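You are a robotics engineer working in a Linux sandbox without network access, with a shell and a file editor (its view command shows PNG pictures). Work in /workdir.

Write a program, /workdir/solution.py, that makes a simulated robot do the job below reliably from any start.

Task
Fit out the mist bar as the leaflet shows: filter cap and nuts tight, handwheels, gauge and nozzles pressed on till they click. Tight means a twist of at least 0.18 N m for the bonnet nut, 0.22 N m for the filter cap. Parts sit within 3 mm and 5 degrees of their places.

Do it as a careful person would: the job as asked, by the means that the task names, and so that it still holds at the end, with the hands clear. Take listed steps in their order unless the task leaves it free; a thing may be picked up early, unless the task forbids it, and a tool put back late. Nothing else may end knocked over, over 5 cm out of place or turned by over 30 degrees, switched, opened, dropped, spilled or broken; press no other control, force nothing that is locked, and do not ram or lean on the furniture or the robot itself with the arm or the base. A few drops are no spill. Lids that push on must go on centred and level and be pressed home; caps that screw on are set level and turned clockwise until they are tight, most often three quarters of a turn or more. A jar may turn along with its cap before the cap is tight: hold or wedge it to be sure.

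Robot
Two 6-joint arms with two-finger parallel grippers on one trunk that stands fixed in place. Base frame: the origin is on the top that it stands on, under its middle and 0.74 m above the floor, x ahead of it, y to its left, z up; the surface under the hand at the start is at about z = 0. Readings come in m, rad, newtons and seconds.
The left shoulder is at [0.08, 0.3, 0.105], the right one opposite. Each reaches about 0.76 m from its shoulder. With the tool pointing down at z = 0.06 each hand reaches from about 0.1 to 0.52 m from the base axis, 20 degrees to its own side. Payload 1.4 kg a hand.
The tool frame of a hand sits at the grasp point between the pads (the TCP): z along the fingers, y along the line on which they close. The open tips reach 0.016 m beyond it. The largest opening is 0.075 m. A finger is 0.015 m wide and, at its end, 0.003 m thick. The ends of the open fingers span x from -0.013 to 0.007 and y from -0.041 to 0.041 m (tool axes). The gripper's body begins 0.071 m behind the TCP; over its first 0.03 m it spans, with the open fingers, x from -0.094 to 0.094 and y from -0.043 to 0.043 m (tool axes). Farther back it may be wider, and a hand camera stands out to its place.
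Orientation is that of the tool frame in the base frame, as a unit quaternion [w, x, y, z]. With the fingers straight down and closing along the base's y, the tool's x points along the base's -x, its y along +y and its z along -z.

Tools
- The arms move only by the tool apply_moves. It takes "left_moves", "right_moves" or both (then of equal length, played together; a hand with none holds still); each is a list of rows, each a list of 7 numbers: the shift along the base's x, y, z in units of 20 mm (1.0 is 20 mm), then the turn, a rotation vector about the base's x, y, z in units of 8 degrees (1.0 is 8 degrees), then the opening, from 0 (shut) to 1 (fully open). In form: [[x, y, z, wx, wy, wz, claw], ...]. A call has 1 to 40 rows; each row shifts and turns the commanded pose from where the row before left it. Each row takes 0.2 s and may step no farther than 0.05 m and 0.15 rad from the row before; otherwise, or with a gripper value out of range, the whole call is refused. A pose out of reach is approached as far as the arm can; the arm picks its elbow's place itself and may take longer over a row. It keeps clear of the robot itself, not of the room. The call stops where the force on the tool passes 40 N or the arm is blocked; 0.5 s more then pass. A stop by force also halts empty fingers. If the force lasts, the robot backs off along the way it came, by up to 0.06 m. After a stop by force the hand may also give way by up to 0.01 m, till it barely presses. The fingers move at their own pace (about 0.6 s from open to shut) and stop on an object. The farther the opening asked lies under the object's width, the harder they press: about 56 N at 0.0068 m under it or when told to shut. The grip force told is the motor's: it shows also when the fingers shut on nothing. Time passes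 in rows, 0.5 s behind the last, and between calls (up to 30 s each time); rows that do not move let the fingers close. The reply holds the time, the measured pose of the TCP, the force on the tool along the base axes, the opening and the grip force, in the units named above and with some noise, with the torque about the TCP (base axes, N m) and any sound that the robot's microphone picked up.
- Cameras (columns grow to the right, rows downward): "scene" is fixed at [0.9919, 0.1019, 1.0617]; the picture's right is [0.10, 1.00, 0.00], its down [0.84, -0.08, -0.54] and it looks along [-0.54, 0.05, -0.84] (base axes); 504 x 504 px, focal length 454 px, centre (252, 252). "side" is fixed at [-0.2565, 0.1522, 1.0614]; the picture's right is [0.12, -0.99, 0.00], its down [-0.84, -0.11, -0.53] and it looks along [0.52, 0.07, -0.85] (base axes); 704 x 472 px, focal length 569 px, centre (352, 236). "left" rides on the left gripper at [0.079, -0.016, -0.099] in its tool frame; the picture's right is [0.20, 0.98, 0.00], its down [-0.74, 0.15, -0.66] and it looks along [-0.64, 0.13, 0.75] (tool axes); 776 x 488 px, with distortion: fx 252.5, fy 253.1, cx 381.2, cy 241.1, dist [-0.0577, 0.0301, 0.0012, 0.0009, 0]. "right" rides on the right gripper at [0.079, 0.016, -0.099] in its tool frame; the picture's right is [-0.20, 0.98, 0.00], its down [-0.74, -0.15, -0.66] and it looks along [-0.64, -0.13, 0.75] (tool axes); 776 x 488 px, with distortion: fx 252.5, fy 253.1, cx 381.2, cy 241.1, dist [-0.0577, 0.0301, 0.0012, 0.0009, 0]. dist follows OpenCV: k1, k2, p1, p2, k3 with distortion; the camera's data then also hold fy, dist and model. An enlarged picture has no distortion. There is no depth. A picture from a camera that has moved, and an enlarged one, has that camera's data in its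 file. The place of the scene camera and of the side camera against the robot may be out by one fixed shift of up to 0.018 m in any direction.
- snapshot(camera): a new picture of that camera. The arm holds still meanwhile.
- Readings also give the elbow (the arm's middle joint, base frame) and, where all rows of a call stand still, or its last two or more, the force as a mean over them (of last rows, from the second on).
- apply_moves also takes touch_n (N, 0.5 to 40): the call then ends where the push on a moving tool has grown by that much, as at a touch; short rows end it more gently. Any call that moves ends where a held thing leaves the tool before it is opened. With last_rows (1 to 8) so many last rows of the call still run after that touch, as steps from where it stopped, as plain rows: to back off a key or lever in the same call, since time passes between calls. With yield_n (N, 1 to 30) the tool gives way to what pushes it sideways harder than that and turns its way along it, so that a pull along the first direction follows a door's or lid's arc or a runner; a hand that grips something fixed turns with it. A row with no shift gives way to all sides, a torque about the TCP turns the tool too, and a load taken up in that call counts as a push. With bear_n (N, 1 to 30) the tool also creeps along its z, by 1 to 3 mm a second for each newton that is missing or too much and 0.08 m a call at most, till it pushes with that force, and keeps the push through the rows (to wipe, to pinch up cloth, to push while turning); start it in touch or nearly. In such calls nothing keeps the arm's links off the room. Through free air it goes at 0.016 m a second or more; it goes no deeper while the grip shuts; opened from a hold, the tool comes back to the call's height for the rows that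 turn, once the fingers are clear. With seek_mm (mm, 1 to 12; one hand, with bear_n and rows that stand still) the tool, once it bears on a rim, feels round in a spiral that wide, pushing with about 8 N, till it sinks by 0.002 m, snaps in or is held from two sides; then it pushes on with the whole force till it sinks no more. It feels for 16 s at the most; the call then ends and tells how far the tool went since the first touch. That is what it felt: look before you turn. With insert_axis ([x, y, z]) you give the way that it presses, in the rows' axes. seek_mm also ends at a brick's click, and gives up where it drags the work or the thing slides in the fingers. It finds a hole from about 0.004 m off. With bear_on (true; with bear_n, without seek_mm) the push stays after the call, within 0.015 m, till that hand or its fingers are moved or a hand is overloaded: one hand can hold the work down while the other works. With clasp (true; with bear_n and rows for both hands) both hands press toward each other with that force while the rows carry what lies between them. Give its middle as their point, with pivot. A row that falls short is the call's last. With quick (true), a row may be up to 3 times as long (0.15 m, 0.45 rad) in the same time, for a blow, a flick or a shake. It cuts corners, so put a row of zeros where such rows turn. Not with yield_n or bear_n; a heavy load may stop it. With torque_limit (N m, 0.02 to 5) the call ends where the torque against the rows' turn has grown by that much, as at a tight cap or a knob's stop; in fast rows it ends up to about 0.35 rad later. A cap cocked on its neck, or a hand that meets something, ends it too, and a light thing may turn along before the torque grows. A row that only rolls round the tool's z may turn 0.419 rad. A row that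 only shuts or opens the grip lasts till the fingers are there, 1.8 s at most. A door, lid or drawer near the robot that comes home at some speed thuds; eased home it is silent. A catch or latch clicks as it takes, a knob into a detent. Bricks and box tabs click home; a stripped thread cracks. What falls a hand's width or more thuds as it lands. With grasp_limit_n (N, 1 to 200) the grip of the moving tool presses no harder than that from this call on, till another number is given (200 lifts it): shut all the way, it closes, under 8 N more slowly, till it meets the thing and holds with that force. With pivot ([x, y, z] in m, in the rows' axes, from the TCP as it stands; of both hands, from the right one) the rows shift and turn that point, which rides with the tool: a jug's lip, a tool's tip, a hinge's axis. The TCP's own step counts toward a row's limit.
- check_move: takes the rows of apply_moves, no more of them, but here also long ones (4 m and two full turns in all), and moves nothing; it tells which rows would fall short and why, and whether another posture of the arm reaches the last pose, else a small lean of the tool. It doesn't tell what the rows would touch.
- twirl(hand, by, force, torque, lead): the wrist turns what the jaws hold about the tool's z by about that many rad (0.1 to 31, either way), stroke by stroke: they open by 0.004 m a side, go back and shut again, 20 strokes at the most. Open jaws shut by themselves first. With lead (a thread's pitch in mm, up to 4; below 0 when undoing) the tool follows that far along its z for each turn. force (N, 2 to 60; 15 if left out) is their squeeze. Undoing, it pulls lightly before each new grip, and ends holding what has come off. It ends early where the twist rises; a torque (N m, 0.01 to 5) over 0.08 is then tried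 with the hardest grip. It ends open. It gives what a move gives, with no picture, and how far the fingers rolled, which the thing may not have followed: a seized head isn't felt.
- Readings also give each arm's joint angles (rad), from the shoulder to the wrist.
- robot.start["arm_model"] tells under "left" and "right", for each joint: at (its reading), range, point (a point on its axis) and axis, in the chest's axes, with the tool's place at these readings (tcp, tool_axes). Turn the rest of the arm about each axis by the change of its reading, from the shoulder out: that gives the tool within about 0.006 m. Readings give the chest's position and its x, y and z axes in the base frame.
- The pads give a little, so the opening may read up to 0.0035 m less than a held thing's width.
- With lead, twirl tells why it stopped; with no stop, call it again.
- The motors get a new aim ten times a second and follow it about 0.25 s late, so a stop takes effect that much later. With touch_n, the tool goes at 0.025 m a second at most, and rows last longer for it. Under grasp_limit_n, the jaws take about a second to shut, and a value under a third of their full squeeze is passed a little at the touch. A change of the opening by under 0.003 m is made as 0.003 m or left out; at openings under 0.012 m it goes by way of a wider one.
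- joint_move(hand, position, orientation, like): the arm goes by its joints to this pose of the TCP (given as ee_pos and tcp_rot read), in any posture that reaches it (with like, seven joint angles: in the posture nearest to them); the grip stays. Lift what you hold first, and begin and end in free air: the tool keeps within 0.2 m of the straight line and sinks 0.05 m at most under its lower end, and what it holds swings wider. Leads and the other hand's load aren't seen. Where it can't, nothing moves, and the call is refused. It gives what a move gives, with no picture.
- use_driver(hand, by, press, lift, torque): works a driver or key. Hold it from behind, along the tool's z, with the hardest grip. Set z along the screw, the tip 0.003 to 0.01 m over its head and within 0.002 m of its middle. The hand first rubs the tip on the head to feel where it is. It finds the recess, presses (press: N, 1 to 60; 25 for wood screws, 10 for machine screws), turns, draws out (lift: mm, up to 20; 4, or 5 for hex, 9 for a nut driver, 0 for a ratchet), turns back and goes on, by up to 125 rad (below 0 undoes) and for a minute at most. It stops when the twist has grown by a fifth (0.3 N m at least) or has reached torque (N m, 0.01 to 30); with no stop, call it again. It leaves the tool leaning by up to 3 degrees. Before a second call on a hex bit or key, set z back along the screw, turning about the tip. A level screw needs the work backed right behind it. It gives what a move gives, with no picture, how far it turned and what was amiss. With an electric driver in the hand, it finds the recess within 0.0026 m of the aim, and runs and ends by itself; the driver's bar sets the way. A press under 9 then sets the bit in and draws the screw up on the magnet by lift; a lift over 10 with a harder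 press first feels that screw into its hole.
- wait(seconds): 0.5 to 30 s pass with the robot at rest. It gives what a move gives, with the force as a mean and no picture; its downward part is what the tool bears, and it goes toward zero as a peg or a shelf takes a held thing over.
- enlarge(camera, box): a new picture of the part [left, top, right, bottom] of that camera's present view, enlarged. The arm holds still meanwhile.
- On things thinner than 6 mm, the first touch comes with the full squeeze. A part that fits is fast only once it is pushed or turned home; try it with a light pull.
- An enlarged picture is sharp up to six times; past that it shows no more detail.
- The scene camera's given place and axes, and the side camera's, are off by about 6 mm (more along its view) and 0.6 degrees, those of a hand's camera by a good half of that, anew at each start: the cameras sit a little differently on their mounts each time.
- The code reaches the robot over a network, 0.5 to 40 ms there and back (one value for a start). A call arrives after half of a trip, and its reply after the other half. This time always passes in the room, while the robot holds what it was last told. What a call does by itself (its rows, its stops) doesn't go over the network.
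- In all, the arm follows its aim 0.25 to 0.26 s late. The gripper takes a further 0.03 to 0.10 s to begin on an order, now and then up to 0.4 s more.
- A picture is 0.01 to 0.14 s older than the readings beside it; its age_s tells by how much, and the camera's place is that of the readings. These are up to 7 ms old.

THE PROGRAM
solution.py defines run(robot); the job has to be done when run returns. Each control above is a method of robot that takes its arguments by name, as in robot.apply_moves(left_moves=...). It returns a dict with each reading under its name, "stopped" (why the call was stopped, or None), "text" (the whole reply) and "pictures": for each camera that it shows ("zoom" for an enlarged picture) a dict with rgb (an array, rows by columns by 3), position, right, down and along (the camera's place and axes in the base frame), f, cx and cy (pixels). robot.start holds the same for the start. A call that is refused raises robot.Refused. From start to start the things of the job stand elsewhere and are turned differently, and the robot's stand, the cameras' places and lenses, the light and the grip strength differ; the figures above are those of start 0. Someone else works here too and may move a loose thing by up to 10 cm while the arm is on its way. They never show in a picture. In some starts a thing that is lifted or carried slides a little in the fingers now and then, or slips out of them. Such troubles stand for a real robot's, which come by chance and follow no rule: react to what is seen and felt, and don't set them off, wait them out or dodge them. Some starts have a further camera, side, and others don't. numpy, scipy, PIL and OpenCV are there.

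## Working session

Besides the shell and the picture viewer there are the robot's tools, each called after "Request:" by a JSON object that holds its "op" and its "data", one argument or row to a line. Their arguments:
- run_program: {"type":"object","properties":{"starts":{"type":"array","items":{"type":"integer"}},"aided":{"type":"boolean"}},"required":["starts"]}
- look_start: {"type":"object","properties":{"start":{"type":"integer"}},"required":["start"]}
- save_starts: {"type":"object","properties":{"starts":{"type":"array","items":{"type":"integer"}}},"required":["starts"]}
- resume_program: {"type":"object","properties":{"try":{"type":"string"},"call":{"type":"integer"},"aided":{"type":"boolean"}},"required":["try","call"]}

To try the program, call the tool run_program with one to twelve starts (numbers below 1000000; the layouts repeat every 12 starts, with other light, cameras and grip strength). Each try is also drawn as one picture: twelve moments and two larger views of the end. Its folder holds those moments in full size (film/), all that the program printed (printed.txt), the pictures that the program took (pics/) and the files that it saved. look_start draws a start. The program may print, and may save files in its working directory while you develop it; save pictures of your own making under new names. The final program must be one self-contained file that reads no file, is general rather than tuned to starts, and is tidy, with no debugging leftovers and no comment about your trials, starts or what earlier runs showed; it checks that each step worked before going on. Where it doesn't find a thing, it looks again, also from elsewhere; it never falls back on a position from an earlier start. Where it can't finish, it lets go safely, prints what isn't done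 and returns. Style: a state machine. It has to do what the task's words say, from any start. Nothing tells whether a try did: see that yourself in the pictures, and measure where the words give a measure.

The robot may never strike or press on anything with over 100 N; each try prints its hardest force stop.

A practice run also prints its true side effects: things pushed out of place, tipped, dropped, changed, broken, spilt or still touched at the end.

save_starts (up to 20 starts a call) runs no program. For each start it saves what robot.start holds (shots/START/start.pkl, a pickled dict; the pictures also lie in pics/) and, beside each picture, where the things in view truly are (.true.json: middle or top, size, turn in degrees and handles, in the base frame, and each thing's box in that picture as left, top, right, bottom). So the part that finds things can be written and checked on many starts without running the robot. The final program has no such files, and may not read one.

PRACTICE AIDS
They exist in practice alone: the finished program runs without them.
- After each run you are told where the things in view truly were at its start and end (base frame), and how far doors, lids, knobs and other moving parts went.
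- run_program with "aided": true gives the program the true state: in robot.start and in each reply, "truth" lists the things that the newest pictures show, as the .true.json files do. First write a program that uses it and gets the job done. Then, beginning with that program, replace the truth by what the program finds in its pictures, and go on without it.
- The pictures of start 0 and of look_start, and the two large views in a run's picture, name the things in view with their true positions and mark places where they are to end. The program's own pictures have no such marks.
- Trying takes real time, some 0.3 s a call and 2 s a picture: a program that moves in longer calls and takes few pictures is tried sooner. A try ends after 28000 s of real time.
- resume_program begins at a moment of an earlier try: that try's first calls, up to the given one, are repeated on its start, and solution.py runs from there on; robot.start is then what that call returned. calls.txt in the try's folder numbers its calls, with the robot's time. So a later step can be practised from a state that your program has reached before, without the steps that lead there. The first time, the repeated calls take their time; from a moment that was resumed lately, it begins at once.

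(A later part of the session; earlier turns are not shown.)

```bash
cd /workdir; cat src/a_geom.py src/b_solids.py src/c_models.py
```

```text
import copy
import functools
import itertools
import math

import cv2
import numpy as np
from scipy.spatial import ConvexHull
from scipy.spatial.transform import Rotation

MM = 1e-3
DEG = math.pi / 180
UP = np.array([0.0, 0.0, 1.0])


# ---------------------------------------------------------------- geometry

def rot_x(a):
    c, s = math.cos(a), math.sin(a)
    return np.array([[1, 0, 0], [0, c, -s], [0, s, c]])


def rot_y(a):
    c, s = math.cos(a), math.sin(a)
    return np.array([[c, 0, s], [0, 1, 0], [-s, 0, c]])


def rot_z(a):
    c, s = math.cos(a), math.sin(a)
    return np.array([[c, -s, 0], [s, c, 0], [0, 0, 1]])


def rot_vec(v):
    return cv2.Rodrigues(np.asarray(v, float))[0]


def frame(rot=None, at=(0, 0, 0)):
    pose = np.eye(4)
    pose[:3, 3] = at
    if rot is not None:
        pose[:3, :3] = rot
    return pose


def inverse(pose):
    return frame(pose[:3, :3].T, -pose[:3, :3].T @ pose[:3, 3])


def carry(pose, points):
    return np.asarray(points) @ pose[:3, :3].T + pose[:3, 3]


def shifted(pose, by):
    return frame(pose[:3, :3], pose[:3, 3] + by)


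def step_between(a, b):
    """The shift and the turn (in outer axes, about a's origin) that take pose a to pose b."""
    return np.r_[b[:3, 3] - a[:3, 3], Rotation.from_matrix(b[:3, :3] @ a[:3, :3].T).as_rotvec()]


def stepped(pose, step):
    return frame(rot_vec(step[3:]) @ pose[:3, :3], pose[:3, 3] + step[:3])


def norm(v):
    return float(np.linalg.norm(v))


def unit(v):
    return np.asarray(v, float) / max(norm(v), 1e-12)


def angle_between(a, b):
    return math.acos(np.clip(unit(a) @ unit(b), -1, 1))


def turn_onto(a, b):
    """The least rotation that takes direction a to direction b."""
    axis = np.cross(a, b)
    if norm(axis) < 1e-9:
        axis = np.cross(a, [0.3, 0.5, 0.8])
    return rot_vec(unit(axis) * angle_between(a, b))


def wrap(a):
    return (a + math.pi) % (2 * math.pi) - math.pi


# ---------------------------------------------------------------- solids

HUES = ("table", "dark", "grey", "white", "red", "orange", "yellow", "wood", "green", "blue")
COLOURS = {  # each paint's usual colour, and the hues that it may show
    "table": ((145, 180, 150), "table"), "plate": ((170, 175, 185), "white grey dark"), "grey": ((100, 108, 120), "grey dark"),
    "bore": ((48, 50, 60), "dark grey"), "black": ((48, 52, 53), "dark"), "black top": ((78, 78, 86), "dark grey"),
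    "rubber": ((25, 25, 28), "dark grey"), "finger": ((62, 64, 68), " ".join(HUES)), "white": ((220, 224, 230), "white grey"),
    "paper": ((225, 225, 220), "white grey dark red blue orange"), "steel": ((185, 185, 182), "white grey dark"),
    "mesh": ((125, 132, 138), "grey white dark"), "chrome": ((115, 135, 115), "table grey dark white"),
    "wood": ((205, 165, 120), "wood"), "wood side": ((125, 100, 65), "wood dark yellow"),
    "hose": ((45, 85, 60), "dark table green"), "green": ((60, 170, 110), "green"), "green side": ((25, 95, 55), "green dark"),
    "red": ((220, 65, 65), "red"), "red side": ((140, 45, 35), "red orange"),
    "blue": ((50, 105, 220), "blue"), "blue bore": ((25, 60, 140), "blue dark"),
    "orange": ((228, 120, 50), "orange wood"), "orange bore": ((150, 60, 15), "orange dark"),
    "brass": ((175, 135, 20), "yellow"), "brass bore": ((85, 70, 15), "yellow dark"), "yellow": ((205, 180, 45), "yellow"),
    "unknown": ((0, 0, 0), " ".join(HUES)),
}
PAINT = {name: i for i, name in enumerate(COLOURS)}
PALETTE = np.array([colour for colour, _ in COLOURS.values()], float)
LIKENESS = np.array([[1 if hue in hues.split() else -1 if hue == "table" else -0.6 for hue in HUES] for _, hues in COLOURS.values()])


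class Lathe:
    """A turned shape. Its outline (radius and height in mm, paint of the face that begins there)
    runs outward along the bottom, up the side and inward along the top."""

    def __init__(self, outline, pose=None):
        self.pose = np.eye(4) if pose is None else pose
        self.rz = np.array([p[:2] for p in outline], float) * MM
        paints = itertools.accumulate((p[2:] for p in outline[:-1]), lambda last, new: new or last)
        self.paint = np.array([PAINT[p[0]] for p in paints])
        low, high = self.rz[:, 1].min(), self.rz[:, 1].max()
        self.middle = np.array([0, 0, (low + high) / 2])
        self.reach = float(np.hypot(self.rz[:, 0], self.rz[:, 1] - self.middle[2]).max())
        self.drums = []
        for (r0, z0), (r1, z1) in zip(self.rz, self.rz[1:]):
            if z1 > z0 and z1 > (self.drums[-1][2] if self.drums else low):
                if self.drums and abs(max(r0, r1) - self.drums[-1][0]) < 1.6 * MM:
                    self.drums[-1] = (max(r0, r1, self.drums[-1][0]), self.drums[-1][1], z1)
                else:
                    self.drums.append((max(r0, r1), z0, z1))

    def moved(self, pose):
        twin = copy.copy(self)
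        twin.pose = pose
        return twin

    def hit(self, eye, rays):
        """How far each ray from the eye runs to the surface, and the paint there."""
        (r0, z0), (dr, dz) = self.rz[:-1].T, np.diff(self.rz, axis=0).T
        flat = np.abs(dz) < 1e-9
        slope = dr / np.where(flat, 1, dz)
        rise = np.where(np.abs(rays[:, 2:]) < 1e-9, 1e-9, rays[:, 2:])
        spread, lean, out = (rays[:, :2] ** 2).sum(1)[:, None], (rays[:, :2] @ eye[:2])[:, None], eye[:2] @ eye[:2]
        r_eye = r0 + slope * (eye[2] - z0)
        a, b = spread - (slope * rise) ** 2, lean - r_eye * slope * rise
        root = b * b - a * (out - r_eye ** 2)
        run = (-b - np.sign(dz) * np.sqrt(np.maximum(root, 0))) / np.where(np.abs(a) < 1e-12, 1e-12, a)
        run = np.where(flat, (z0 - eye[2]) / rise, run)
        radius = np.sqrt(np.maximum(out + 2 * lean * run + spread * run * run, 0))
        along = np.where(flat, (radius - r0) / np.where(flat, dr, 1), (eye[2] + run * rise - z0) / np.where(flat, 1, dz))
        run = np.where((flat | (root > 0)) & (along >= 0) & (along <= 1) & (run > 0), run, np.inf)
        return run.min(1), self.paint[run.argmin(1)]

    def contours(self, eye):
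        """Points and tangents along every rim and every side of the outline seen from the eye."""
        rims = self.rz[self.rz[:, 0] > 0]
        turn = (np.arange(48) + 0.5) * (2 * math.pi / 48)
        c, s = np.cos(turn), np.sin(turn)
        points = np.stack(np.broadcast_arrays(rims[:, :1] * c, rims[:, :1] * s, rims[:, 1:]), -1).reshape(-1, 3)
        tangents = np.stack(np.broadcast_arrays(-rims[:, :1] * s, rims[:, :1] * c, 0), -1).reshape(-1, 3) * (2 * math.pi / 48)
        start, span = self.rz[:-1], np.diff(self.rz, axis=0)
        start, span = start[span[:, 1] > 1.2 * MM], span[span[:, 1] > 1.2 * MM]
        cosine = (start[:, 0] + span[:, 0] / span[:, 1] * (eye[2] - start[:, 1])) / max(norm(eye[:2]), 1e-9)
        turn = math.atan2(eye[1], eye[0]) + np.arccos(np.clip(cosine, -1, 1))[:, None] * [1, -1]
        way = np.stack([np.cos(turn), np.sin(turn), np.ones_like(turn)], -1)
        start, span = way * start[:, None, [0, 0, 1]], way * span[:, None, [0, 0, 1]]
        part = (np.arange(12) + 0.5)[:, None] / 12
        points = np.r_[points, (start[:, :, None] + span[:, :, None] * part).reshape(-1, 3)]
        return points, np.r_[tangents, np.repeat(span.reshape(-1, 3), 12, 0) / 12]

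    def skin(self, spacing):
        """Patches of the outer faces: place, normal times area, and paint."""
        for start, span, paint in zip(self.rz, np.diff(self.rz, axis=0), self.paint):
            bands = math.ceil(norm(span) / spacing) if span[1] >= 0 and norm(span) > 1.2 * MM else 0
            for band in range(bands):
                r, z = start + span * (band + 0.5) / bands
                count = max(6, round(2 * math.pi * r / spacing))
                for turn in (np.arange(count) + band / 2) * 2 * math.pi / count:
                    way = np.array([math.cos(turn), math.sin(turn), 1])
                    yield *way * [r, r, z], *way * [span[1], span[1], -span[0]] * (2 * math.pi * r / count / bands), paint


class Hull:
    """A convex block, given by its corners in mm."""

    def __init__(self, corners, paint, pose=None):
        self.pose = np.eye(4) if pose is None else pose
        self.corners = np.array(corners, float) * MM
        self.paint = PAINT[paint]
        hull = ConvexHull(self.corners)
        self.planes = np.unique(hull.equations.round(7), axis=0)
        self.edges = np.array([np.delete(hull.simplices[i], k) for i, others in enumerate(hull.neighbors)
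                               for k, j in enumerate(others) if i < j and hull.equations[i, :3] @ hull.equations[j, :3] < 0.99])
        self.middle = (self.corners.min(0) + self.corners.max(0)) / 2
        self.reach = float(np.linalg.norm(self.corners - self.middle, axis=1).max())

    def hit(self, eye, rays):
        facing = rays @ self.planes[:, :3].T
        facing = np.where(np.abs(facing) < 1e-12, 1e-12, facing)
        run = -(self.planes[:, :3] @ eye + self.planes[:, 3]) / facing
        enter, leave = np.where(facing < 0, run, 0).max(1), np.where(facing > 0, run, np.inf).min(1)
        return np.where((enter < leave) & (enter > 0), enter, np.inf), np.full(len(rays), self.paint)

    def contours(self, eye):
        start, span = self.corners[self.edges[:, 0]], np.diff(self.corners[self.edges], axis=1)[:, 0]
        part = (np.arange(96) + 0.5)[:, None] / 96
        return (start[:, None] + span[:, None] * part).reshape(-1, 3), np.repeat(span, 96, 0) / 96

    def skin(self, spacing):
        low, size = self.corners.min(0), np.ptp(self.corners, axis=0)
        counts = np.ceil(size / spacing).astype(int)
        for axis, side in itertools.product(range(3), (0, 1)):
            normal = np.eye(3)[axis] * (2 * side - 1) * np.prod(np.delete(size / counts, axis))
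            for share in itertools.product(*([side] if i == axis else (np.arange(n) + 0.5) / n for i, n in enumerate(counts))):
                yield *(low + size * share), *normal, self.paint


class Body:
    """Solids that move as one, and their pose in the base frame."""

    def __init__(self, solids, pose):
        self.solids, self.pose = solids, pose


class Skin:
    """The patches of some solids."""

    def __init__(self, solids, spacing):
        rows = []
        for solid in solids:
            patches = np.array(list(solid.skin(spacing)))
            rows.append(np.c_[carry(solid.pose, patches[:, :3]), patches[:, 3:6] @ solid.pose[:3, :3].T, patches[:, 6]])
        rows = np.concatenate(rows)
        self.points, self.faces, self.paint = rows[:, :3], rows[:, 3:6], rows[:, 6].astype(int)


def block(x, y, z, paint):
    return Hull(list(itertools.product(x, y, z)), paint)


def rod(radius, start, end, paint):
    start, end = np.array(start, float), np.array(end, float)
    length = norm(end - start)
    outline = [(0, 0, paint), (radius, 0), (radius, length), (0, length)]
    return Lathe(outline, frame(turn_onto(UP, end - start), start * MM))


def at_mm(x, y, z=0.0):
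    return frame(None, np.array([x, y, z]) * MM)


# ---------------------------------------------------------------- the things of the job (sizes in mm)

class Kind:
    """A kind of loose thing: its shape, how many there are, the hue by which it is spotted and half the width of
    that spot, and the poses in which it rests on a level top."""

    def __init__(self, name, solids, count, hue, spot, rests, spacing):
        self.name, self.solids, self.count, self.rests = name, solids, count, rests
        self.hue, self.spot = HUES.index(hue), spot * MM
        self.skin = Skin(solids, spacing * MM)
        self.middle = (self.skin.points.min(0) + self.skin.points.max(0)) / 2
        self.reach = float(np.linalg.norm(self.skin.points - self.middle, axis=1).max())


class PartKind(Kind):
    """A turned part. `holds` are the round stretches (radius, from, to) by which it is gripped, and `lying` the tilt
    of its axis and the height of its foot when it is on its side."""

    def __init__(self, name, outline, count, hue, spot, holds, lying, stands=True):
        shape = Lathe(outline)
        self.radius, self.height = shape.rz.max(0)
        self.holds = np.array(holds) * MM
        rests = [np.eye(4), frame(rot_x(math.pi), (0, 0, self.height))] if stands else []
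        rests.append(frame(rot_y(lying[0] * DEG), (0, 0, lying[1] * MM)))
        super().__init__(name, [shape], count, hue, spot, rests, 1.6 + self.radius / MM / 6)


def nozzle(colour):
    outline = [(0, 0, "black"), (4, 0), (5, 1), (5, 14), (8, 14), (8, 18), (5.9, 20), (5.9, 59.7, colour), (10, 59.7),
               (10, 72.5), (5, 78), (2.6, 78, "brass"), (1.6, 80), (0, 80)]
    return PartKind(colour + " nozzle", outline, 2, colour, 8, [(5.9, 21, 59), (10, 59.7, 72.5)], (87.4, 7.3), stands=False)


SCREEN = PartKind("filter screen", [
    (0, 0, "yellow"), (15, 0), (15.4, 0.5), (15.4, 6.8), (14.6, 6.8, "mesh"), (14.6, 55.3, "yellow"), (15.4, 55.3), (15.4, 61.5),
    (15, 62), (11.3, 62, "brass bore"), (11.3, 55, "bore"), (11.3, 20), (0, 20)], 1, "yellow", 4, [(15.3, 0, 62)], (90, 15.4))
RING = PartKind("sealing ring", [
    (22, 0, "green side"), (26.7, 0), (27.4, 0.7), (27.4, 5.3, "green"), (26.7, 6), (22.7, 6), (22, 5.3, "green side"), (22, 0)],
    1, "green", 3, [(27.4, 0, 6)], (90, 27.4))
CAP = PartKind("filter cap", [
    (22, 0, "black"), (27.2, 0), (27.2, 29), (26.7, 29), (26.7, 33.3, "black top"), (25.5, 34.8), (0, 34.8)],
    1, "dark", 22, [(27.2, 0, 33)], (90, 27.2))
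CARTRIDGE = PartKind("cartridge", [
    (0, 0, "steel"), (7, 0), (8, 1), (8, 6.3, "rubber"), (8, 8.2, "steel"), (8, 18.2, "rubber"), (8, 20.1, "steel"), (8, 25.6, "brass"),
    (11.3, 25.6), (11.3, 28.7), (5.9, 28.7), (5.9, 56.7), (4.6, 58), (0, 58)], 4, "yellow", 7, [(5.9, 29, 57), (8, 1, 25)], (82.6, 7.9))
NUT = PartKind("bonnet nut", [
    (13, 0, "black"), (18.2, 0), (18.2, 11), (17.8, 11), (17.8, 14.8, "black top"), (6.6, 15.1, "black"), (6.6, 12), (13, 12), (13, 0)],
    4, "dark", 10, [(18.1, 0, 15)], (90, 18.1))
WHEEL = PartKind("handwheel", [
    (6, 0, "red side"), (19, 0), (18.9, 12.4, "red"), (8, 14.7, "white"), (0, 14.7)], 4, "red", 7, [(19, 0, 12.4)], (90, 19))
GAUGE = PartKind("gauge", [
    (0, 0, "brass"), (3.8, 0), (4.8, 1), (4.8, 15.4), (7.9, 15.4), (7.9, 29.4, "chrome"), (20.8, 29.4), (20.8, 45.3, "grey"),
    (18.5, 46.7, "white"), (0, 46.7)], 1, "white", 9, [(20.8, 29.4, 45.3)], (90, 20.8))
BLUE, ORANGE = nozzle("blue"), nozzle("orange")

FILTER_AT, GAUGE_AT = (-135, 0), (-67, 0)
VALVES_AT = [(70 * i, 0) for i in range(4)]
NOZZLES_AT = [((70 * i, 66), kind) for i, kind in enumerate((BLUE, ORANGE, ORANGE, BLUE))]


class Seat:
    """Where a part goes: its place on the bar, the heights of its foot at which it clears what stands there, enters
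    and is home, and whether it is laid in, pressed or screwed (with the twist that makes it tight)."""

    def __init__(self, kind, at, over, entry, home, fixing, twist=0.0):
        self.kind, self.pose, self.fixing, self.twist = kind, at_mm(*at, home), fixing, twist
        self.over, self.entry, self.home = over * MM, entry * MM, home * MM


STEPS = [[Seat(SCREEN, FILTER_AT, 84, 84, 39, "lay")], [Seat(RING, FILTER_AT, 101, 84, 64.5, "lay")],
         [Seat(CAP, FILTER_AT, 101, 84, 70.5, "screw", 0.22)], [Seat(CARTRIDGE, at, 64, 64, 38.5, "lay") for at in VALVES_AT],
         [Seat(NUT, at, 96.5, 84.5, 55, "screw", 0.18) for at in VALVES_AT], [Seat(WHEEL, at, 96.5, 96.5, 85, "press") for at in VALVES_AT],
         [Seat(GAUGE, GAUGE_AT, 54, 54, 38.6, "press")], [Seat(kind, at, 48, 48, 34, "press") for at, kind in NOZZLES_AT]]


def post(at, body, shoulder_z, neck, top, bore, depth, paint="grey"):
    inner = "bore" if paint == "grey" else paint + " bore"
    return Lathe([(0, 9.6, "grey"), (body, 9.6), (body, shoulder_z - 0.6), (body - 0.6, shoulder_z), (neck, shoulder_z + 0.01, paint),
                  (neck, top - 0.6), (neck - 0.6, top), (bore + 1.3, top), (bore, top - 1.3, inner), (bore, top - depth),
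                  (0, top - depth)], at_mm(*at))


BAR = [block((-179.5, 249.5), (-40, 94), (0, 9.6), "plate"), rod(11.3, (-135, 0, 22.1), (235, 0, 22.1), "grey"),
       post(FILTER_AT, 27.7, 64.5, 21.5, 84, 16.3, 45), post(GAUGE_AT, 12.7, 39, 11, 54, 5.3, 14, "brass"),
       *(post(at, 16.7, 50.5, 12.4, 64, 8.4, 20) for at in VALVES_AT),
       *(post(at, 11.7, 32, 11, 48, 5.3, 14, kind.name.split()[0]) for at, kind in NOZZLES_AT),
       *(rod(7.3, (x, 10, 20.3), (x, 66, 20.3), "grey") for x, _ in VALVES_AT)]
HOSE = [rod(9, a, b, "hose") for a, b in itertools.pairwise(
    [(-135, 20, 22), (-137, 65, 21), (-152, 100, 15), (-196, 155, 9), (-215, 220, 9), (-222, 340, 9)])]
WALL = [block((-900, 1000), (480, 560), (0, 900), "unknown")]
BAR_SKIN = Skin(BAR, 14 * MM)
SHEET = Hull(list(itertools.product((-208, 208), (0, 4), (0, 298))), "paper", frame(rot_x(-30.2 * DEG), (0, 0, 7 * MM)))
EASEL = [block((-205, 205), (10, 200), (-10, 100), "unknown")]
LEAFLET = Kind("leaflet", [SHEET], 1, "white", 25, [np.eye(4)], 18)
BIG_RACK = Kind("big rack", [block((-94, 94), (-55, 55), (0, 24), "wood")], 1, "wood", 22, [np.eye(4)], 9)
PEG = Lathe([(0, 20, "wood side"), (25, 20), (25, 28), (18.8, 28), (18.8, 33, "wood"), (17.8, 34), (0, 34)], at_mm(30, 0))
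SMALL_RACK = Kind("ring rack", [block((-70, 70), (-31, 31), (0, 20), "wood"), PEG], 1, "wood", 18, [np.eye(4)], 7)
FIXTURES = (LEAFLET, BIG_RACK, SMALL_RACK)
PARTS = (WHEEL, BLUE, ORANGE, SCREEN, CARTRIDGE, GAUGE, RING, CAP, NUT)

STAND = [rod(54, (0, 0, 0), (0, 0, 60), "unknown"), rod(40, (0, 0, 60), (0, 0, 110), "unknown"), rod(22, (0, 0, 110), (0, 0, 1000), "unknown")]
ARM_FOOT = [block((-37, 37), (-101, 101), (0, 20), "unknown"), rod(40, (0, 0, 20), (0, 0, 105), "unknown")]
LIMBS = ((1, [rod(46, (0, 0, -35), (0, 0, 300), "unknown")]), (2, [rod(42, (-55, 0, -20), (-60, 0, 280), "unknown")]))
WRIST = [rod(60, (-35, 0, -260), (-35, 0, -70), "unknown"), rod(18, (0, 0, -115), (100, 0, -108), "unknown")]

FINGER_CUTS = ((14.2, 5.6, -6.5, -0.1, 2.9), (-12.6, 5.7, -29.6, 0.7, 7.7), (-56, 6.1, -66.9, 3.5, 25.6))
FINGERS = [(side, [(x, side * y, z) for z, front, back, inner, outer in FINGER_CUTS[k:k + 2] for x in (front, back) for y in (inner, outer)])
           for side in (1, -1) for k in (0, 1)]
PALM = [block((-97, 10), (-70, 70), (-95, -55), "unknown"), block((-97, 0), (-50, 50), (-150, -95), "unknown")]


def fingers(gap):
    return [Hull(corners, "finger", frame(None, (0, side * gap / 2, 0))) for side, corners in FINGERS]
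```

```bash
cd /workdir; cat src/d_view.py src/e_kin.py src/f_room.py
```

```text
# ---------------------------------------------------------------- pictures

class View:
    """An undistorted picture and the pose of the camera that took it."""

    def __init__(self, picture, pose):
        self.picture = picture
        self.height, self.width = picture["rgb"].shape[:2]
        self.f, self.centre = picture["f"], np.array([picture["cx"], picture["cy"]]) - 0.5
        self.pose = pose

    def rgb(self):
        return self.picture["rgb"].astype(np.float32)

    def project(self, points):
        local = carry(inverse(self.pose), np.atleast_2d(points))
        return local[:, :2] / np.maximum(local[:, 2:], 1e-3) * self.f + self.centre, local[:, 2]

    def rays(self, pixels):
        local = np.c_[(np.atleast_2d(pixels) - self.centre) / self.f, np.ones(len(np.atleast_2d(pixels)))]
        return local / np.linalg.norm(local, axis=1)[:, None] @ self.pose[:3, :3].T

    def on_level(self, pixels, height):
        rays = self.rays(pixels)
        return self.pose[:3, 3] + rays * ((height - self.pose[2, 3]) / np.minimum(rays[:, 2], -1e-3))[:, None]

    def shows(self, pixels, rim=3):
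        return ((pixels > rim) & (pixels < np.array([self.width, self.height]) - 1 - rim)).all(-1)

    def read(self, pixels, image=None):
        grid = pixels.reshape(len(pixels), -1, 2).astype(np.float32)
        found = cv2.remap(self.rgb if image is None else image, grid, None, cv2.INTER_LINEAR, borderMode=cv2.BORDER_REPLICATE)
        return found.reshape(*pixels.shape[:-1], -1)

    def cast(self, pixels, bodies):
        """Distance, paint and number of the body that each pixel should show (-1 for the table)."""
        rays, eye = self.rays(pixels), self.pose[:3, 3]
        run = np.where(rays[:, 2] < -0.02, -eye[2] / np.minimum(rays[:, 2], -0.02), 9.0)
        paint, owner = np.where(run < 9, PAINT["table"], PAINT["unknown"]), np.full(len(rays), -1)
        for number, body in enumerate(bodies):
            for solid in body.solids:
                pose = body.pose @ solid.pose
                toward = carry(pose, solid.middle) - eye
                near = np.flatnonzero(rays @ toward >= math.sqrt(max(toward @ toward - solid.reach ** 2, 0)) - (norm(toward) < solid.reach))
                if len(near):
                    far, painted = solid.hit((eye - pose[:3, 3]) @ pose[:3, :3], rays[near] @ pose[:3, :3])
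                    first = far < run[near] + 8 * MM * (owner[near] < 0)
                    near = near[first]
                    run[near], paint[near], owner[near] = far[first], painted[first], number
        return run, paint, owner


def hues_of(rgb):
    """The hue of each pixel, once the table's colour has been brought to its usual one."""
    r, g, b = np.moveaxis(rgb, -1, 0)
    table = (g > 1.05 * r) & (g > 1.05 * b) & (b > 0.6 * g) & (g > 70)
    tone = np.median(rgb[table][::7], 0) if table.mean() > 0.04 else np.array([143, 168, 134])
    h, s, v = np.moveaxis(cv2.cvtColor((rgb * ([152, 180, 143] / tone)).astype(np.float32), cv2.COLOR_RGB2HSV), -1, 0)
    rules = [("green", (h > 105) & (h < 175) & (s > 0.36) & (v > 40)), ("table", (h > 72) & (h < 160) & (s > 0.1) & (v > 60)),
             ("blue", (h > 200) & (h < 245) & (s > 0.42) & (v > 70)), ("red", ((h > 340) | (h < 11)) & (s > 0.35) & (v > 60)),
             ("orange", (h < 32) & (s > 0.55) & (v > 60)), ("yellow", (h < 72) & (s > 0.55) & (v > 50)),
             ("wood", (h < 50) & (s > 0.25) & (v > 70)), ("yellow", (h < 72) & (s > 0.3) & (v > 70)), ("dark", v < 115), ("grey", v < 185)]
    return np.select([rule for _, rule in rules], [HUES.index(hue) for hue, _ in rules], HUES.index("white"))


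class Backdrop:
    """The hues of a view beside what the bodies known so far should show there."""

    GRAIN = 3

    def __init__(self, view, bodies):
        self.view, self.hues = view, hues_of(view.rgb)
        columns, rows = (np.arange(-(-size // self.GRAIN)) * self.GRAIN + 1.0 for size in (view.width, view.height))
        self.pixels = np.stack(np.meshgrid(columns, rows), -1)
        self.far, self.paint, _ = (a.reshape(self.pixels.shape[:2]) for a in view.cast(self.pixels.reshape(-1, 2), bodies))

    def add(self, body, kind):
        (middle,), (depth,) = self.view.project(carry(body.pose, kind.middle))
        size = 2.5 * kind.reach * self.view.f / max(depth - kind.reach, 1e-3)
        near = np.nonzero((np.abs(self.pixels - middle) < size).all(-1))
        if len(near[0]):
            far, paint, owner = self.view.cast(self.pixels[near], [body])
            first = (owner == 0) & (far < self.far[near] + 5 * MM)
            near = tuple(index[first] for index in near)
            self.far[near], self.paint[near] = far[first], paint[first]

    def rate(self, skin, poses):
        """For each pose of a skin: how much better it would explain the picture (as an area), how well its hues agree
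        (up to 1), and which share of it is in sight."""
        eye = self.view.pose[:3, 3]
        local = np.einsum("nji,nj->ni", poses[:, :3, :3], eye - poses[:, :3, 3])
        far = np.linalg.norm(local[:, None] - skin.points, axis=-1)
        area = np.maximum(local @ skin.faces.T - (skin.points * skin.faces).sum(1), 0) / far
        points = skin.points @ np.swapaxes(poses[:, :3, :3], 1, 2) + poses[:, None, :3, 3]
        pixels, depth = self.view.project(points.reshape(-1, 3))
        shown = (self.view.shows(pixels, 0) & (depth > 0.02)).reshape(area.shape)
        u, v = np.moveaxis(np.where(shown[..., None], pixels.reshape(*area.shape, 2) + 0.5, 0).astype(int), -1, 0)
        cell, hues = (v // self.GRAIN, u // self.GRAIN), self.hues[v, u]
        seen = area * (shown & (far < self.far[cell] + 8 * MM))
        agree = (seen * LIKENESS[skin.paint, hues]).sum(1)
        gain = (agree - (seen * LIKENESS[self.paint[cell], hues]).sum(1)) / 2
        return gain, agree / (seen.sum(1) + 1e-12), seen.sum(1) / (area.sum(1) + 1e-12)

    def area(self, skin, pose):
        toward = unit((self.view.pose[:3, 3] - carry(pose, skin.points[0])) @ pose[:3, :3])
        return np.maximum(skin.faces @ toward, 0).sum()

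    def slide(self, skin, pose, reach, turn=0.0, about=(0, 0, 0)):
        """Slides and turns a pose on its level to where it explains the picture best."""
        moves = np.array(list(itertools.product((0, -1, 1, -2, 2), (0, -1, 1, -2, 2), (0, -1, 1) if turn else (0,)))) / [2, 2, 1]
        for share in (1, 0.5, 0.25, 0.12):
            rots, pivot = turns(2, moves[:, 2] * turn * share), carry(pose, about)
            poses = frames(rots, pivot - rots @ pivot + moves * [1, 1, 0] * reach * share) @ pose
            pose = poses[np.argmax(self.rate(skin, poses)[0])]
        return pose

    def spots(self, hue, least):
        """The pixel, the half width and the place of each unexplained spot of a hue that is at least that wide."""
        strange = (LIKENESS[self.paint, hue] < 0).astype(np.uint8)
        strange = cv2.erode(strange, np.ones((2, 2), np.uint8)).repeat(self.GRAIN, 0).repeat(self.GRAIN, 1)
        mask = ((self.hues == hue) & strange[:self.view.height, :self.view.width]).astype(np.uint8)
        inside = cv2.distanceTransform(cv2.morphologyEx(mask, cv2.MORPH_CLOSE, np.ones((3, 3), np.uint8)), cv2.DIST_L2, 3)
        count, labels, boxes, _ = cv2.connectedComponentsWithStats((inside > 1).astype(np.uint8))
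        for label in range(1, count):
            left, top, width, height = boxes[label, :4]
            box = np.s_[top:top + height, left:left + width]
            v, u = np.add(np.unravel_index(np.argmax(inside[box] * (labels[box] == label)), (height, width)), (top, left))
            far = self.far[v // self.GRAIN, u // self.GRAIN]
            place = self.view.pose[:3, 3] + self.view.rays([u, v])[0] * far
            size = inside[v, u] * self.view.project(place)[1][0] / self.view.f
            if size > least and far < 0.75:
                yield np.array([u, v], float), size, place


class Outline:
    """The edges that a body should show in a view: where they are and how the colour changes across them."""

    def __init__(self, view, body, others, spacing=5.0):
        points, tangents = contours_of(body, view.pose[:3, 3])
        pixels, depth = view.project(points)
        along = view.project(points + tangents * 0.1)[0] - pixels
        length = np.maximum(np.linalg.norm(along, axis=1), 1e-9)
        stride = np.clip(np.round(spacing / (10 * length)), 1, 6).astype(int)
        index = np.flatnonzero(view.shows(pixels) & (depth > 0.02) & (np.arange(len(points)) % stride == 0))
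        across = along[index, ::-1] * [1, -1] / length[index, None]
        run, paint, owner = view.cast(np.r_[pixels[index] - 0.7 * across, pixels[index] + 0.7 * across], [body] + others)
        run, paint, owner = run.reshape(2, -1), paint.reshape(2, -1), owner.reshape(2, -1)
        far = np.linalg.norm(points[index] - view.pose[:3, 3], axis=1)
        slack = 1.5 * MM + 3 * far / view.f
        seen = (owner == 0).any(0) & ((run > far - slack - 4 * MM * (owner == 0)) | (owner < 0)).all(0)
        change = PALETTE[paint[1]] - PALETTE[paint[0]]
        keep = seen & (np.linalg.norm(change, axis=1) > 35) & (paint != PAINT["unknown"]).all(0)
        self.index, self.across, self.change, self.paint = index[keep], across[keep], change[keep], paint[:, keep]
        self.points, self.pixels = points[self.index], pixels[self.index]
        self.weight = np.minimum(10 * length[self.index] * stride[self.index] / spacing, 1.0)

    def response(self, before, after):
        """How well a step between two colours agrees with the change expected at each point (0 to 1)."""
        shape = (len(self.change),) + (1,) * (before.ndim - 2) + (3,)
        expected = self.change.reshape(shape)
        size = np.linalg.norm(expected, axis=-1)
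        step = after - before
        agree = np.maximum((step * expected).sum(-1) / size, 0)
        return agree ** 3 / np.maximum((step * step).sum(-1), 1) / size

    def best_shift(self, view, reach):
        """The shift in the picture, within a reach in pixels, at which the outline as a whole fits best."""
        step = max(1.0, reach / 12)
        image = cv2.GaussianBlur(view.rgb, (0, 0), 0.7 * step)
        span = np.arange(-12, 13) * step
        shifts = np.stack(np.meshgrid(span, span), -1).reshape(-1, 2)
        shifts = shifts[np.linalg.norm(shifts, axis=1) <= reach]
        at, across = self.pixels[:, None] + shifts, self.across[:, None] * (1 + step)
        fit = np.minimum(self.response(view.read(at - across, image), view.read(at + across, image)), 0.6)
        return shifts[np.argmax(self.weight @ fit * (1 - 0.15 * (shifts ** 2).sum(1) / reach ** 2))]

    def search(self, view, reach):
        """How far across the outline the picture's edge lies at each point, and how clear it is."""
        span = np.arange(-math.ceil(reach) - 2, math.ceil(reach) + 3)
        at = self.pixels[:, None] + self.across[:, None] * span[:, None]
        side = self.across[:, None, ::-1] * [1, -1]
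        line = (view.read(at) + view.read(at + side) + view.read(at - side)) / 3
        fit = self.response(line[:, :-2], line[:, 2:])
        inner = fit[:, 1:-1]
        peaks = np.where((inner >= fit[:, :-2]) & (inner > fit[:, 2:]), np.minimum(inner, 0.5), 0)
        best = np.argmax(peaks * np.exp(-0.5 * (span[2:-2] / reach) ** 2), axis=1)
        rows = np.arange(len(best))
        a, b, c = fit[rows, best], fit[rows, best + 1], fit[rows, best + 2]
        offset = span[2:-2][best] + np.clip(0.5 * (a - c) / np.minimum(a - 2 * b + c, -1e-6), -0.5, 0.5)
        return offset, np.clip((peaks[rows, best] - 0.06) / 0.14, 0, 1)


def contours_of(body, eye):
    points, tangents = [], []
    for solid in body.solids:
        pose = body.pose @ solid.pose
        p, t = solid.contours((eye - pose[:3, 3]) @ pose[:3, :3])
        points.append(carry(pose, p))
        tangents.append(t @ pose[:3, :3].T)
    return np.concatenate(points), np.concatenate(tangents)


class Fit:
    """Moves a body till its outline lies on the picture's edges. `doubt` is the covariance of its
    pose beforehand (shift, then turn about its origin). Gives the pose, the share of the outline
    that was found (`match`) and what the picture alone tells about the pose (`knowledge`, an
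    information matrix, and `evidence`, its product with the step from the pose beforehand)."""

    def __init__(self, view, body, others, doubt, reach, guess=None):
        self.pose, self.match, self.points, self.knowledge = body.pose, 0.0, 0, np.zeros((6, 6))
        self.evidence = np.zeros(6)
        moving, firmness = Body(body.solids, body.pose if guess is None else guess), np.linalg.inv(doubt)
        outline = Outline(view, moving, others)
        if len(outline.index) < 8:
            return
        scale = view.f / np.median(view.project(outline.points)[1])
        pixels = max(reach * scale, 2.0)
        if pixels > 5:
            offset = outline.across @ outline.best_shift(view, pixels)
            self.solve(view, moving, body.pose, firmness, outline, offset, outline.weight, 2.0)
            pixels = max(pixels / 2.5, 4.0)
        for size in (pixels, pixels * 0.7, max(pixels * 0.4, 2.5), 2.5, 2.0):
            outline = Outline(view, moving, others)
            if len(outline.index) < 8:
                return
            offset, clear = outline.search(view, size)
            left = self.solve(view, moving, body.pose, firmness, outline, offset, clear * outline.weight, max(size / 3, 0.7))
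        good = clear * (np.abs(left) < max(1.2, 0.5 * MM * scale))
        self.pose, self.points = moving.pose, float(outline.weight @ good)
        self.match = self.points / outline.weight.sum()
        self.outline, self.left, self.clear = outline, left, clear

    def solve(self, view, moving, start, firmness, outline, offset, weight, spread):
        pixels, depth = view.project(outline.points)
        pull = np.c_[outline.across, -((pixels - view.centre) * outline.across).sum(1) / view.f]
        pull = pull * (view.f / depth)[:, None] @ view.pose[:3, :3].T
        slope = np.c_[pull, np.cross(outline.points - moving.pose[:3, 3], pull)]
        done, step = step_between(start, moving.pose), np.zeros(6)
        trust = weight / max(1.0, math.sqrt(weight.sum() / 20)) / max(spread, 0.15 * MM * view.f / np.median(depth)) ** 2
        for _ in range(5):
            robust = trust / (1 + ((offset - slope @ step) / spread) ** 2) ** 1.5
            self.knowledge = slope.T @ (slope * robust[:, None])
            step = np.linalg.solve(self.knowledge + firmness, slope.T @ (robust * offset) - firmness @ done)
        self.evidence = (self.knowledge + firmness) @ (done + step)
        moving.pose = stepped(moving.pose, step)
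        return offset - slope @ step


def doubt_of(shift, turn):
    return np.diag(np.r_[np.broadcast_to(shift, 3), np.broadcast_to(turn, 3)] ** 2)


def doubt_about(axes, body, shift, turn):
    """The doubt of a body's pose that may shift along the axes of some frame and turn about them."""
    rot = axes[:3, :3]
    spread = np.block([[rot, np.cross(rot.T, body[:3, 3] - axes[:3, 3]).T], [np.zeros((3, 3)), rot]])
    return spread @ doubt_of(shift, turn) @ spread.T


# ---------------------------------------------------------------- the arm's build

SIDES = {"left": 1.0, "right": -1.0}
LINKS = np.array([[0.06, 0.3, 0.105], [0.02, 0, 0], [0, 0, 0.264], [-0.06, 0, 0.245], [0, 0, 0.0741], [0, 0, 0]])
AXES = (2, 1, 1, 1, 0, 2)
TCP = np.array([0.044, 0, 0.1661])
MASSES = (None, (1.47, (0, 0, 0.13)), (0.98, (-0.05, 0, 0.12)), (0.47, (0, 0, 0.05)), (0.4, (0, 0, 0)), (0.8, (0.009, 0, 0.066)))
LOWEST = np.array([-2.55, -1.5, 0.42, -1.49, -1.49, -2.0])
HIGHEST = np.array([2.55, 2.0, 3.0, 1.49, 1.49, 2.0])


def turns(axis, angles):
    """Rotations about one of the three axes, for an array of angles."""
    angles = np.asarray(angles, float)
    rot = np.zeros(angles.shape + (3, 3))
    i, j = (axis + 1) % 3, (axis + 2) % 3
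    rot[..., axis, axis] = 1
    rot[..., i, i] = rot[..., j, j] = np.cos(angles)
    rot[..., j, i] = np.sin(angles)
    rot[..., i, j] = -rot[..., j, i]
    return rot


def frames(rots, ats):
    poses = np.zeros(np.broadcast_shapes(np.shape(rots)[:-2], np.shape(ats)[:-1]) + (4, 4))
    poses[..., :3, :3], poses[..., :3, 3], poses[..., 3, 3] = rots, ats, 1
    return poses


def shoulder(side):
    return LINKS[0] * [1, SIDES[side], 1]


def link_poses(side, joints):
    """The poses of the six links and of the tool, for one set of joint angles or many."""
    poses = [frames(turns(2, joints[..., 0]), shoulder(side))]
    for i in range(1, 6):
        poses.append(poses[-1] @ frames(turns(AXES[i], joints[..., i]), LINKS[i]))
    return poses + [poses[-1] @ frame(None, TCP)]


def tool_pose(side, joints):
    return link_poses(side, joints)[-1]


def jacobian(side, joints):
    poses = link_poses(side, joints)
    axes = np.array([pose[:3, axis] for pose, axis in zip(poses, AXES)])
    return np.c_[np.cross(axes, [poses[-1][:3, 3] - pose[:3, 3] for pose in poses[:6]]), axes].T


def gravity(side, joints):
    """The torque that the arm's own weight puts on each joint."""
    poses, torques, weight, moment = link_poses(side, joints), np.zeros(6), 0.0, np.zeros(3)
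    for i in range(5, 0, -1):
        weight, moment = weight + 9.81 * MASSES[i][0], moment + 9.81 * MASSES[i][0] * carry(poses[i], MASSES[i][1])
        torques[i] = np.cross(UP, moment - weight * poses[i][:3, 3]) @ poses[i][:3, AXES[i]]
    return torques


def solve_joints(side, poses):
    """The joint angles for tool poses, and how far inside the joints' ranges they are (below 0: out of reach)."""
    rot = poses[..., :3, :3]
    wrist = poses[..., :3, 3] - rot @ TCP - shoulder(side)
    swing = np.arctan2(wrist[..., 1], wrist[..., 0])
    rest = turns(2, -swing) @ rot
    pitch = np.arctan2(rest[..., 0, 2], rest[..., 2, 2]) % (2 * math.pi)
    out = np.hypot(wrist[..., 0], wrist[..., 1]) - LINKS[1, 0] - LINKS[4, 2] * np.sin(pitch)
    up = wrist[..., 2] - LINKS[4, 2] * np.cos(pitch)
    upper, fore = LINKS[2, 2], norm(LINKS[3])
    cosine = (out * out + up * up - upper ** 2 - fore ** 2) / (2 * upper * fore)
    bend = np.arccos(np.clip(cosine, -1, 1))
    lift = np.arctan2(out, up) - np.arctan2(fore * np.sin(bend), upper + fore * np.cos(bend))
    elbow = bend + math.atan2(-LINKS[3, 0], LINKS[3, 2])
    joints = np.stack([swing, lift, elbow, pitch - lift - elbow, np.arcsin(np.clip(-rest[..., 1, 2], -1, 1)),
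                       np.arctan2(rest[..., 1, 0], rest[..., 1, 1])], -1)
    return joints, np.minimum(joints - LOWEST, HIGHEST - joints).min(-1) - np.maximum(np.abs(cosine) - 1, 0)


# ---------------------------------------------------------------- clearance

def balls_along(start, end, radius, last=None):
    """Balls (middle and radius, from mm) that fill a rod or a cone."""
    last = radius if last is None else last
    count = 1 + math.ceil(norm(np.subtract(end, start)) / max(0.55 * (radius + last), 3.5))
    return np.linspace([*start, radius], [*end, last], count) * MM


FINGER_BALLS = np.concatenate([
    balls_along((6.5, 1.5, 14.5), (6.5, 2.5, -5), 1.6, 2.6), balls_along((0, 1.5, 14.5), (-3, 2.5, -5), 1.6, 2.6),
    balls_along((-6.5, 1.5, 14.5), (-23, 2.5, -5), 1.6, 2.6), balls_along((5, 4, -10), (4, 6, -25), 4, 6),
    balls_along((-25, 4, -10), (-36, 6, -25), 4, 6), balls_along((-10, 4, -10), (-16, 6, -25), 4, 6),
    balls_along((2, 9, -35), (0, 15, -54), 9, 14), balls_along((-44, 8, -36), (-88, 8, -60), 8, 7),
    balls_along((-25, 15, -52), (-60, 15, -56), 14, 12), balls_along((6, 27, -60), (-88, 22, -61), 6)])
PALM_BALLS = np.concatenate([
    *(balls_along((x, -34, -80), (x, 34, -80), 14) for x in (-6, -32, -58, -81)),
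    balls_along((-44, 0, -105), (-44, 0, -150), 31), balls_along((-80, 0, -100), (-80, 0, -106), 17)])
CAMERA_BALLS = np.concatenate([balls_along((-5, 4, -119), (72, 15, -112), 7), [[0.086, 0.017, -0.108, 0.016]]])
ARM_BALLS = ((1, balls_along((0, 0, 60), (0, 0, 264), 42)), (2, balls_along((-55, 0, 30), (-60, 0, 245), 36)),
             (3, balls_along((0, 0, 0), (0, 0, 74), 40)))


def hand_balls(side, gap):
    finger = FINGER_BALLS + [0, gap / 2, 0, 0]
    return np.r_[finger, finger * [1, -1, 1, 1], PALM_BALLS, CAMERA_BALLS * [1, -SIDES[side], 1, 1]]


def part_balls(kind):
    """Balls that roughly fill a part."""
    balls = []
    for radius, low, high in kind.solids[0].drums:
        size = np.clip((high - low) / 2, 3 * MM, radius)
        turn = np.arange(10) * math.pi / 5 if radius - size > 1.5 * MM else np.zeros(1)
        for z in np.linspace(min(low + size, (low + high) / 2), max(high - size, (low + high) / 2), math.ceil((high - low) / size / 1.5)):
            out = (radius - size) * (len(turn) > 1)
            balls += [(out * math.cos(a), out * math.sin(a), z, radius - out) for a in turn]
    return np.array(balls)


def placed(poses, balls):
    """Balls carried to each of the poses."""
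    middles = balls[:, :3] @ np.swapaxes(poses[..., :3, :3], -1, -2) + poses[..., None, :3, 3]
    return np.concatenate([middles, np.broadcast_to(balls[:, 3:], middles.shape[:-1] + (1,))], -1)


def arm_balls(side, joints, tool_balls):
    poses = link_poses(side, joints)
    return np.concatenate([placed(poses[-1], tool_balls)] + [placed(poses[i], balls) for i, balls in ARM_BALLS], -2)


class Obstacle:
    """A box (three half sizes) or a drum about its z (radius and half height), with a margin for doubt."""

    def __init__(self, pose, half, margin=0.0):
        self.pose, self.half, self.margin = pose, np.array(half, float), margin
        self.extent = np.abs(pose[:3, :3]) @ self.half[[0, -2, -1]] + margin

    def distance(self, points):
        local = (points - self.pose[:3, 3]) @ self.pose[:3, :3]
        if len(self.half) == 2:
            local = np.c_[np.hypot(local[:, 0], local[:, 1]), local[:, 2]]
        over = np.abs(local) - self.half
        return np.linalg.norm(np.maximum(over, 0), axis=1) + np.minimum(over.max(1), 0) - self.margin


def obstacles_of(body, margin=0.0):
    found = []
    for solid in body.solids:
        pose = body.pose @ solid.pose
        if isinstance(solid, Hull):
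            found.append(Obstacle(pose @ frame(None, solid.middle), np.ptp(solid.corners, axis=0) / 2, margin))
        else:
            found += [Obstacle(pose @ frame(None, (0, 0, (low + high) / 2)), (radius, (high - low) / 2), margin)
                      for radius, low, high in solid.drums]
    return found


def clearance(balls, obstacles, most=0.03):
    """The least distance between each set of balls and the obstacles, up to `most`."""
    flat = balls.reshape(-1, 4)
    least = np.full(len(flat), most)
    low, high = (flat[:, :3] - flat[:, 3:] - most).T.copy(), (flat[:, :3] + flat[:, 3:] + most).T.copy()
    lowest, highest = low.min(1), high.max(1)
    for obstacle in obstacles:
        a, b = obstacle.pose[:3, 3] - obstacle.extent, obstacle.pose[:3, 3] + obstacle.extent
        if (b < lowest).any() or (a > highest).any():
            continue
        near = np.flatnonzero((low[0] < b[0]) & (high[0] > a[0]) & (low[1] < b[1]) & (high[1] > a[1]) & (low[2] < b[2]))
        if len(near):
            least[near] = np.minimum(least[near], obstacle.distance(flat[near, :3]) - flat[near, 3])
    return least.reshape(balls.shape[:-1]).min(-1)


def height_over_table(balls):
    return (balls[..., 2] - balls[..., 3]).min(-1)
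```

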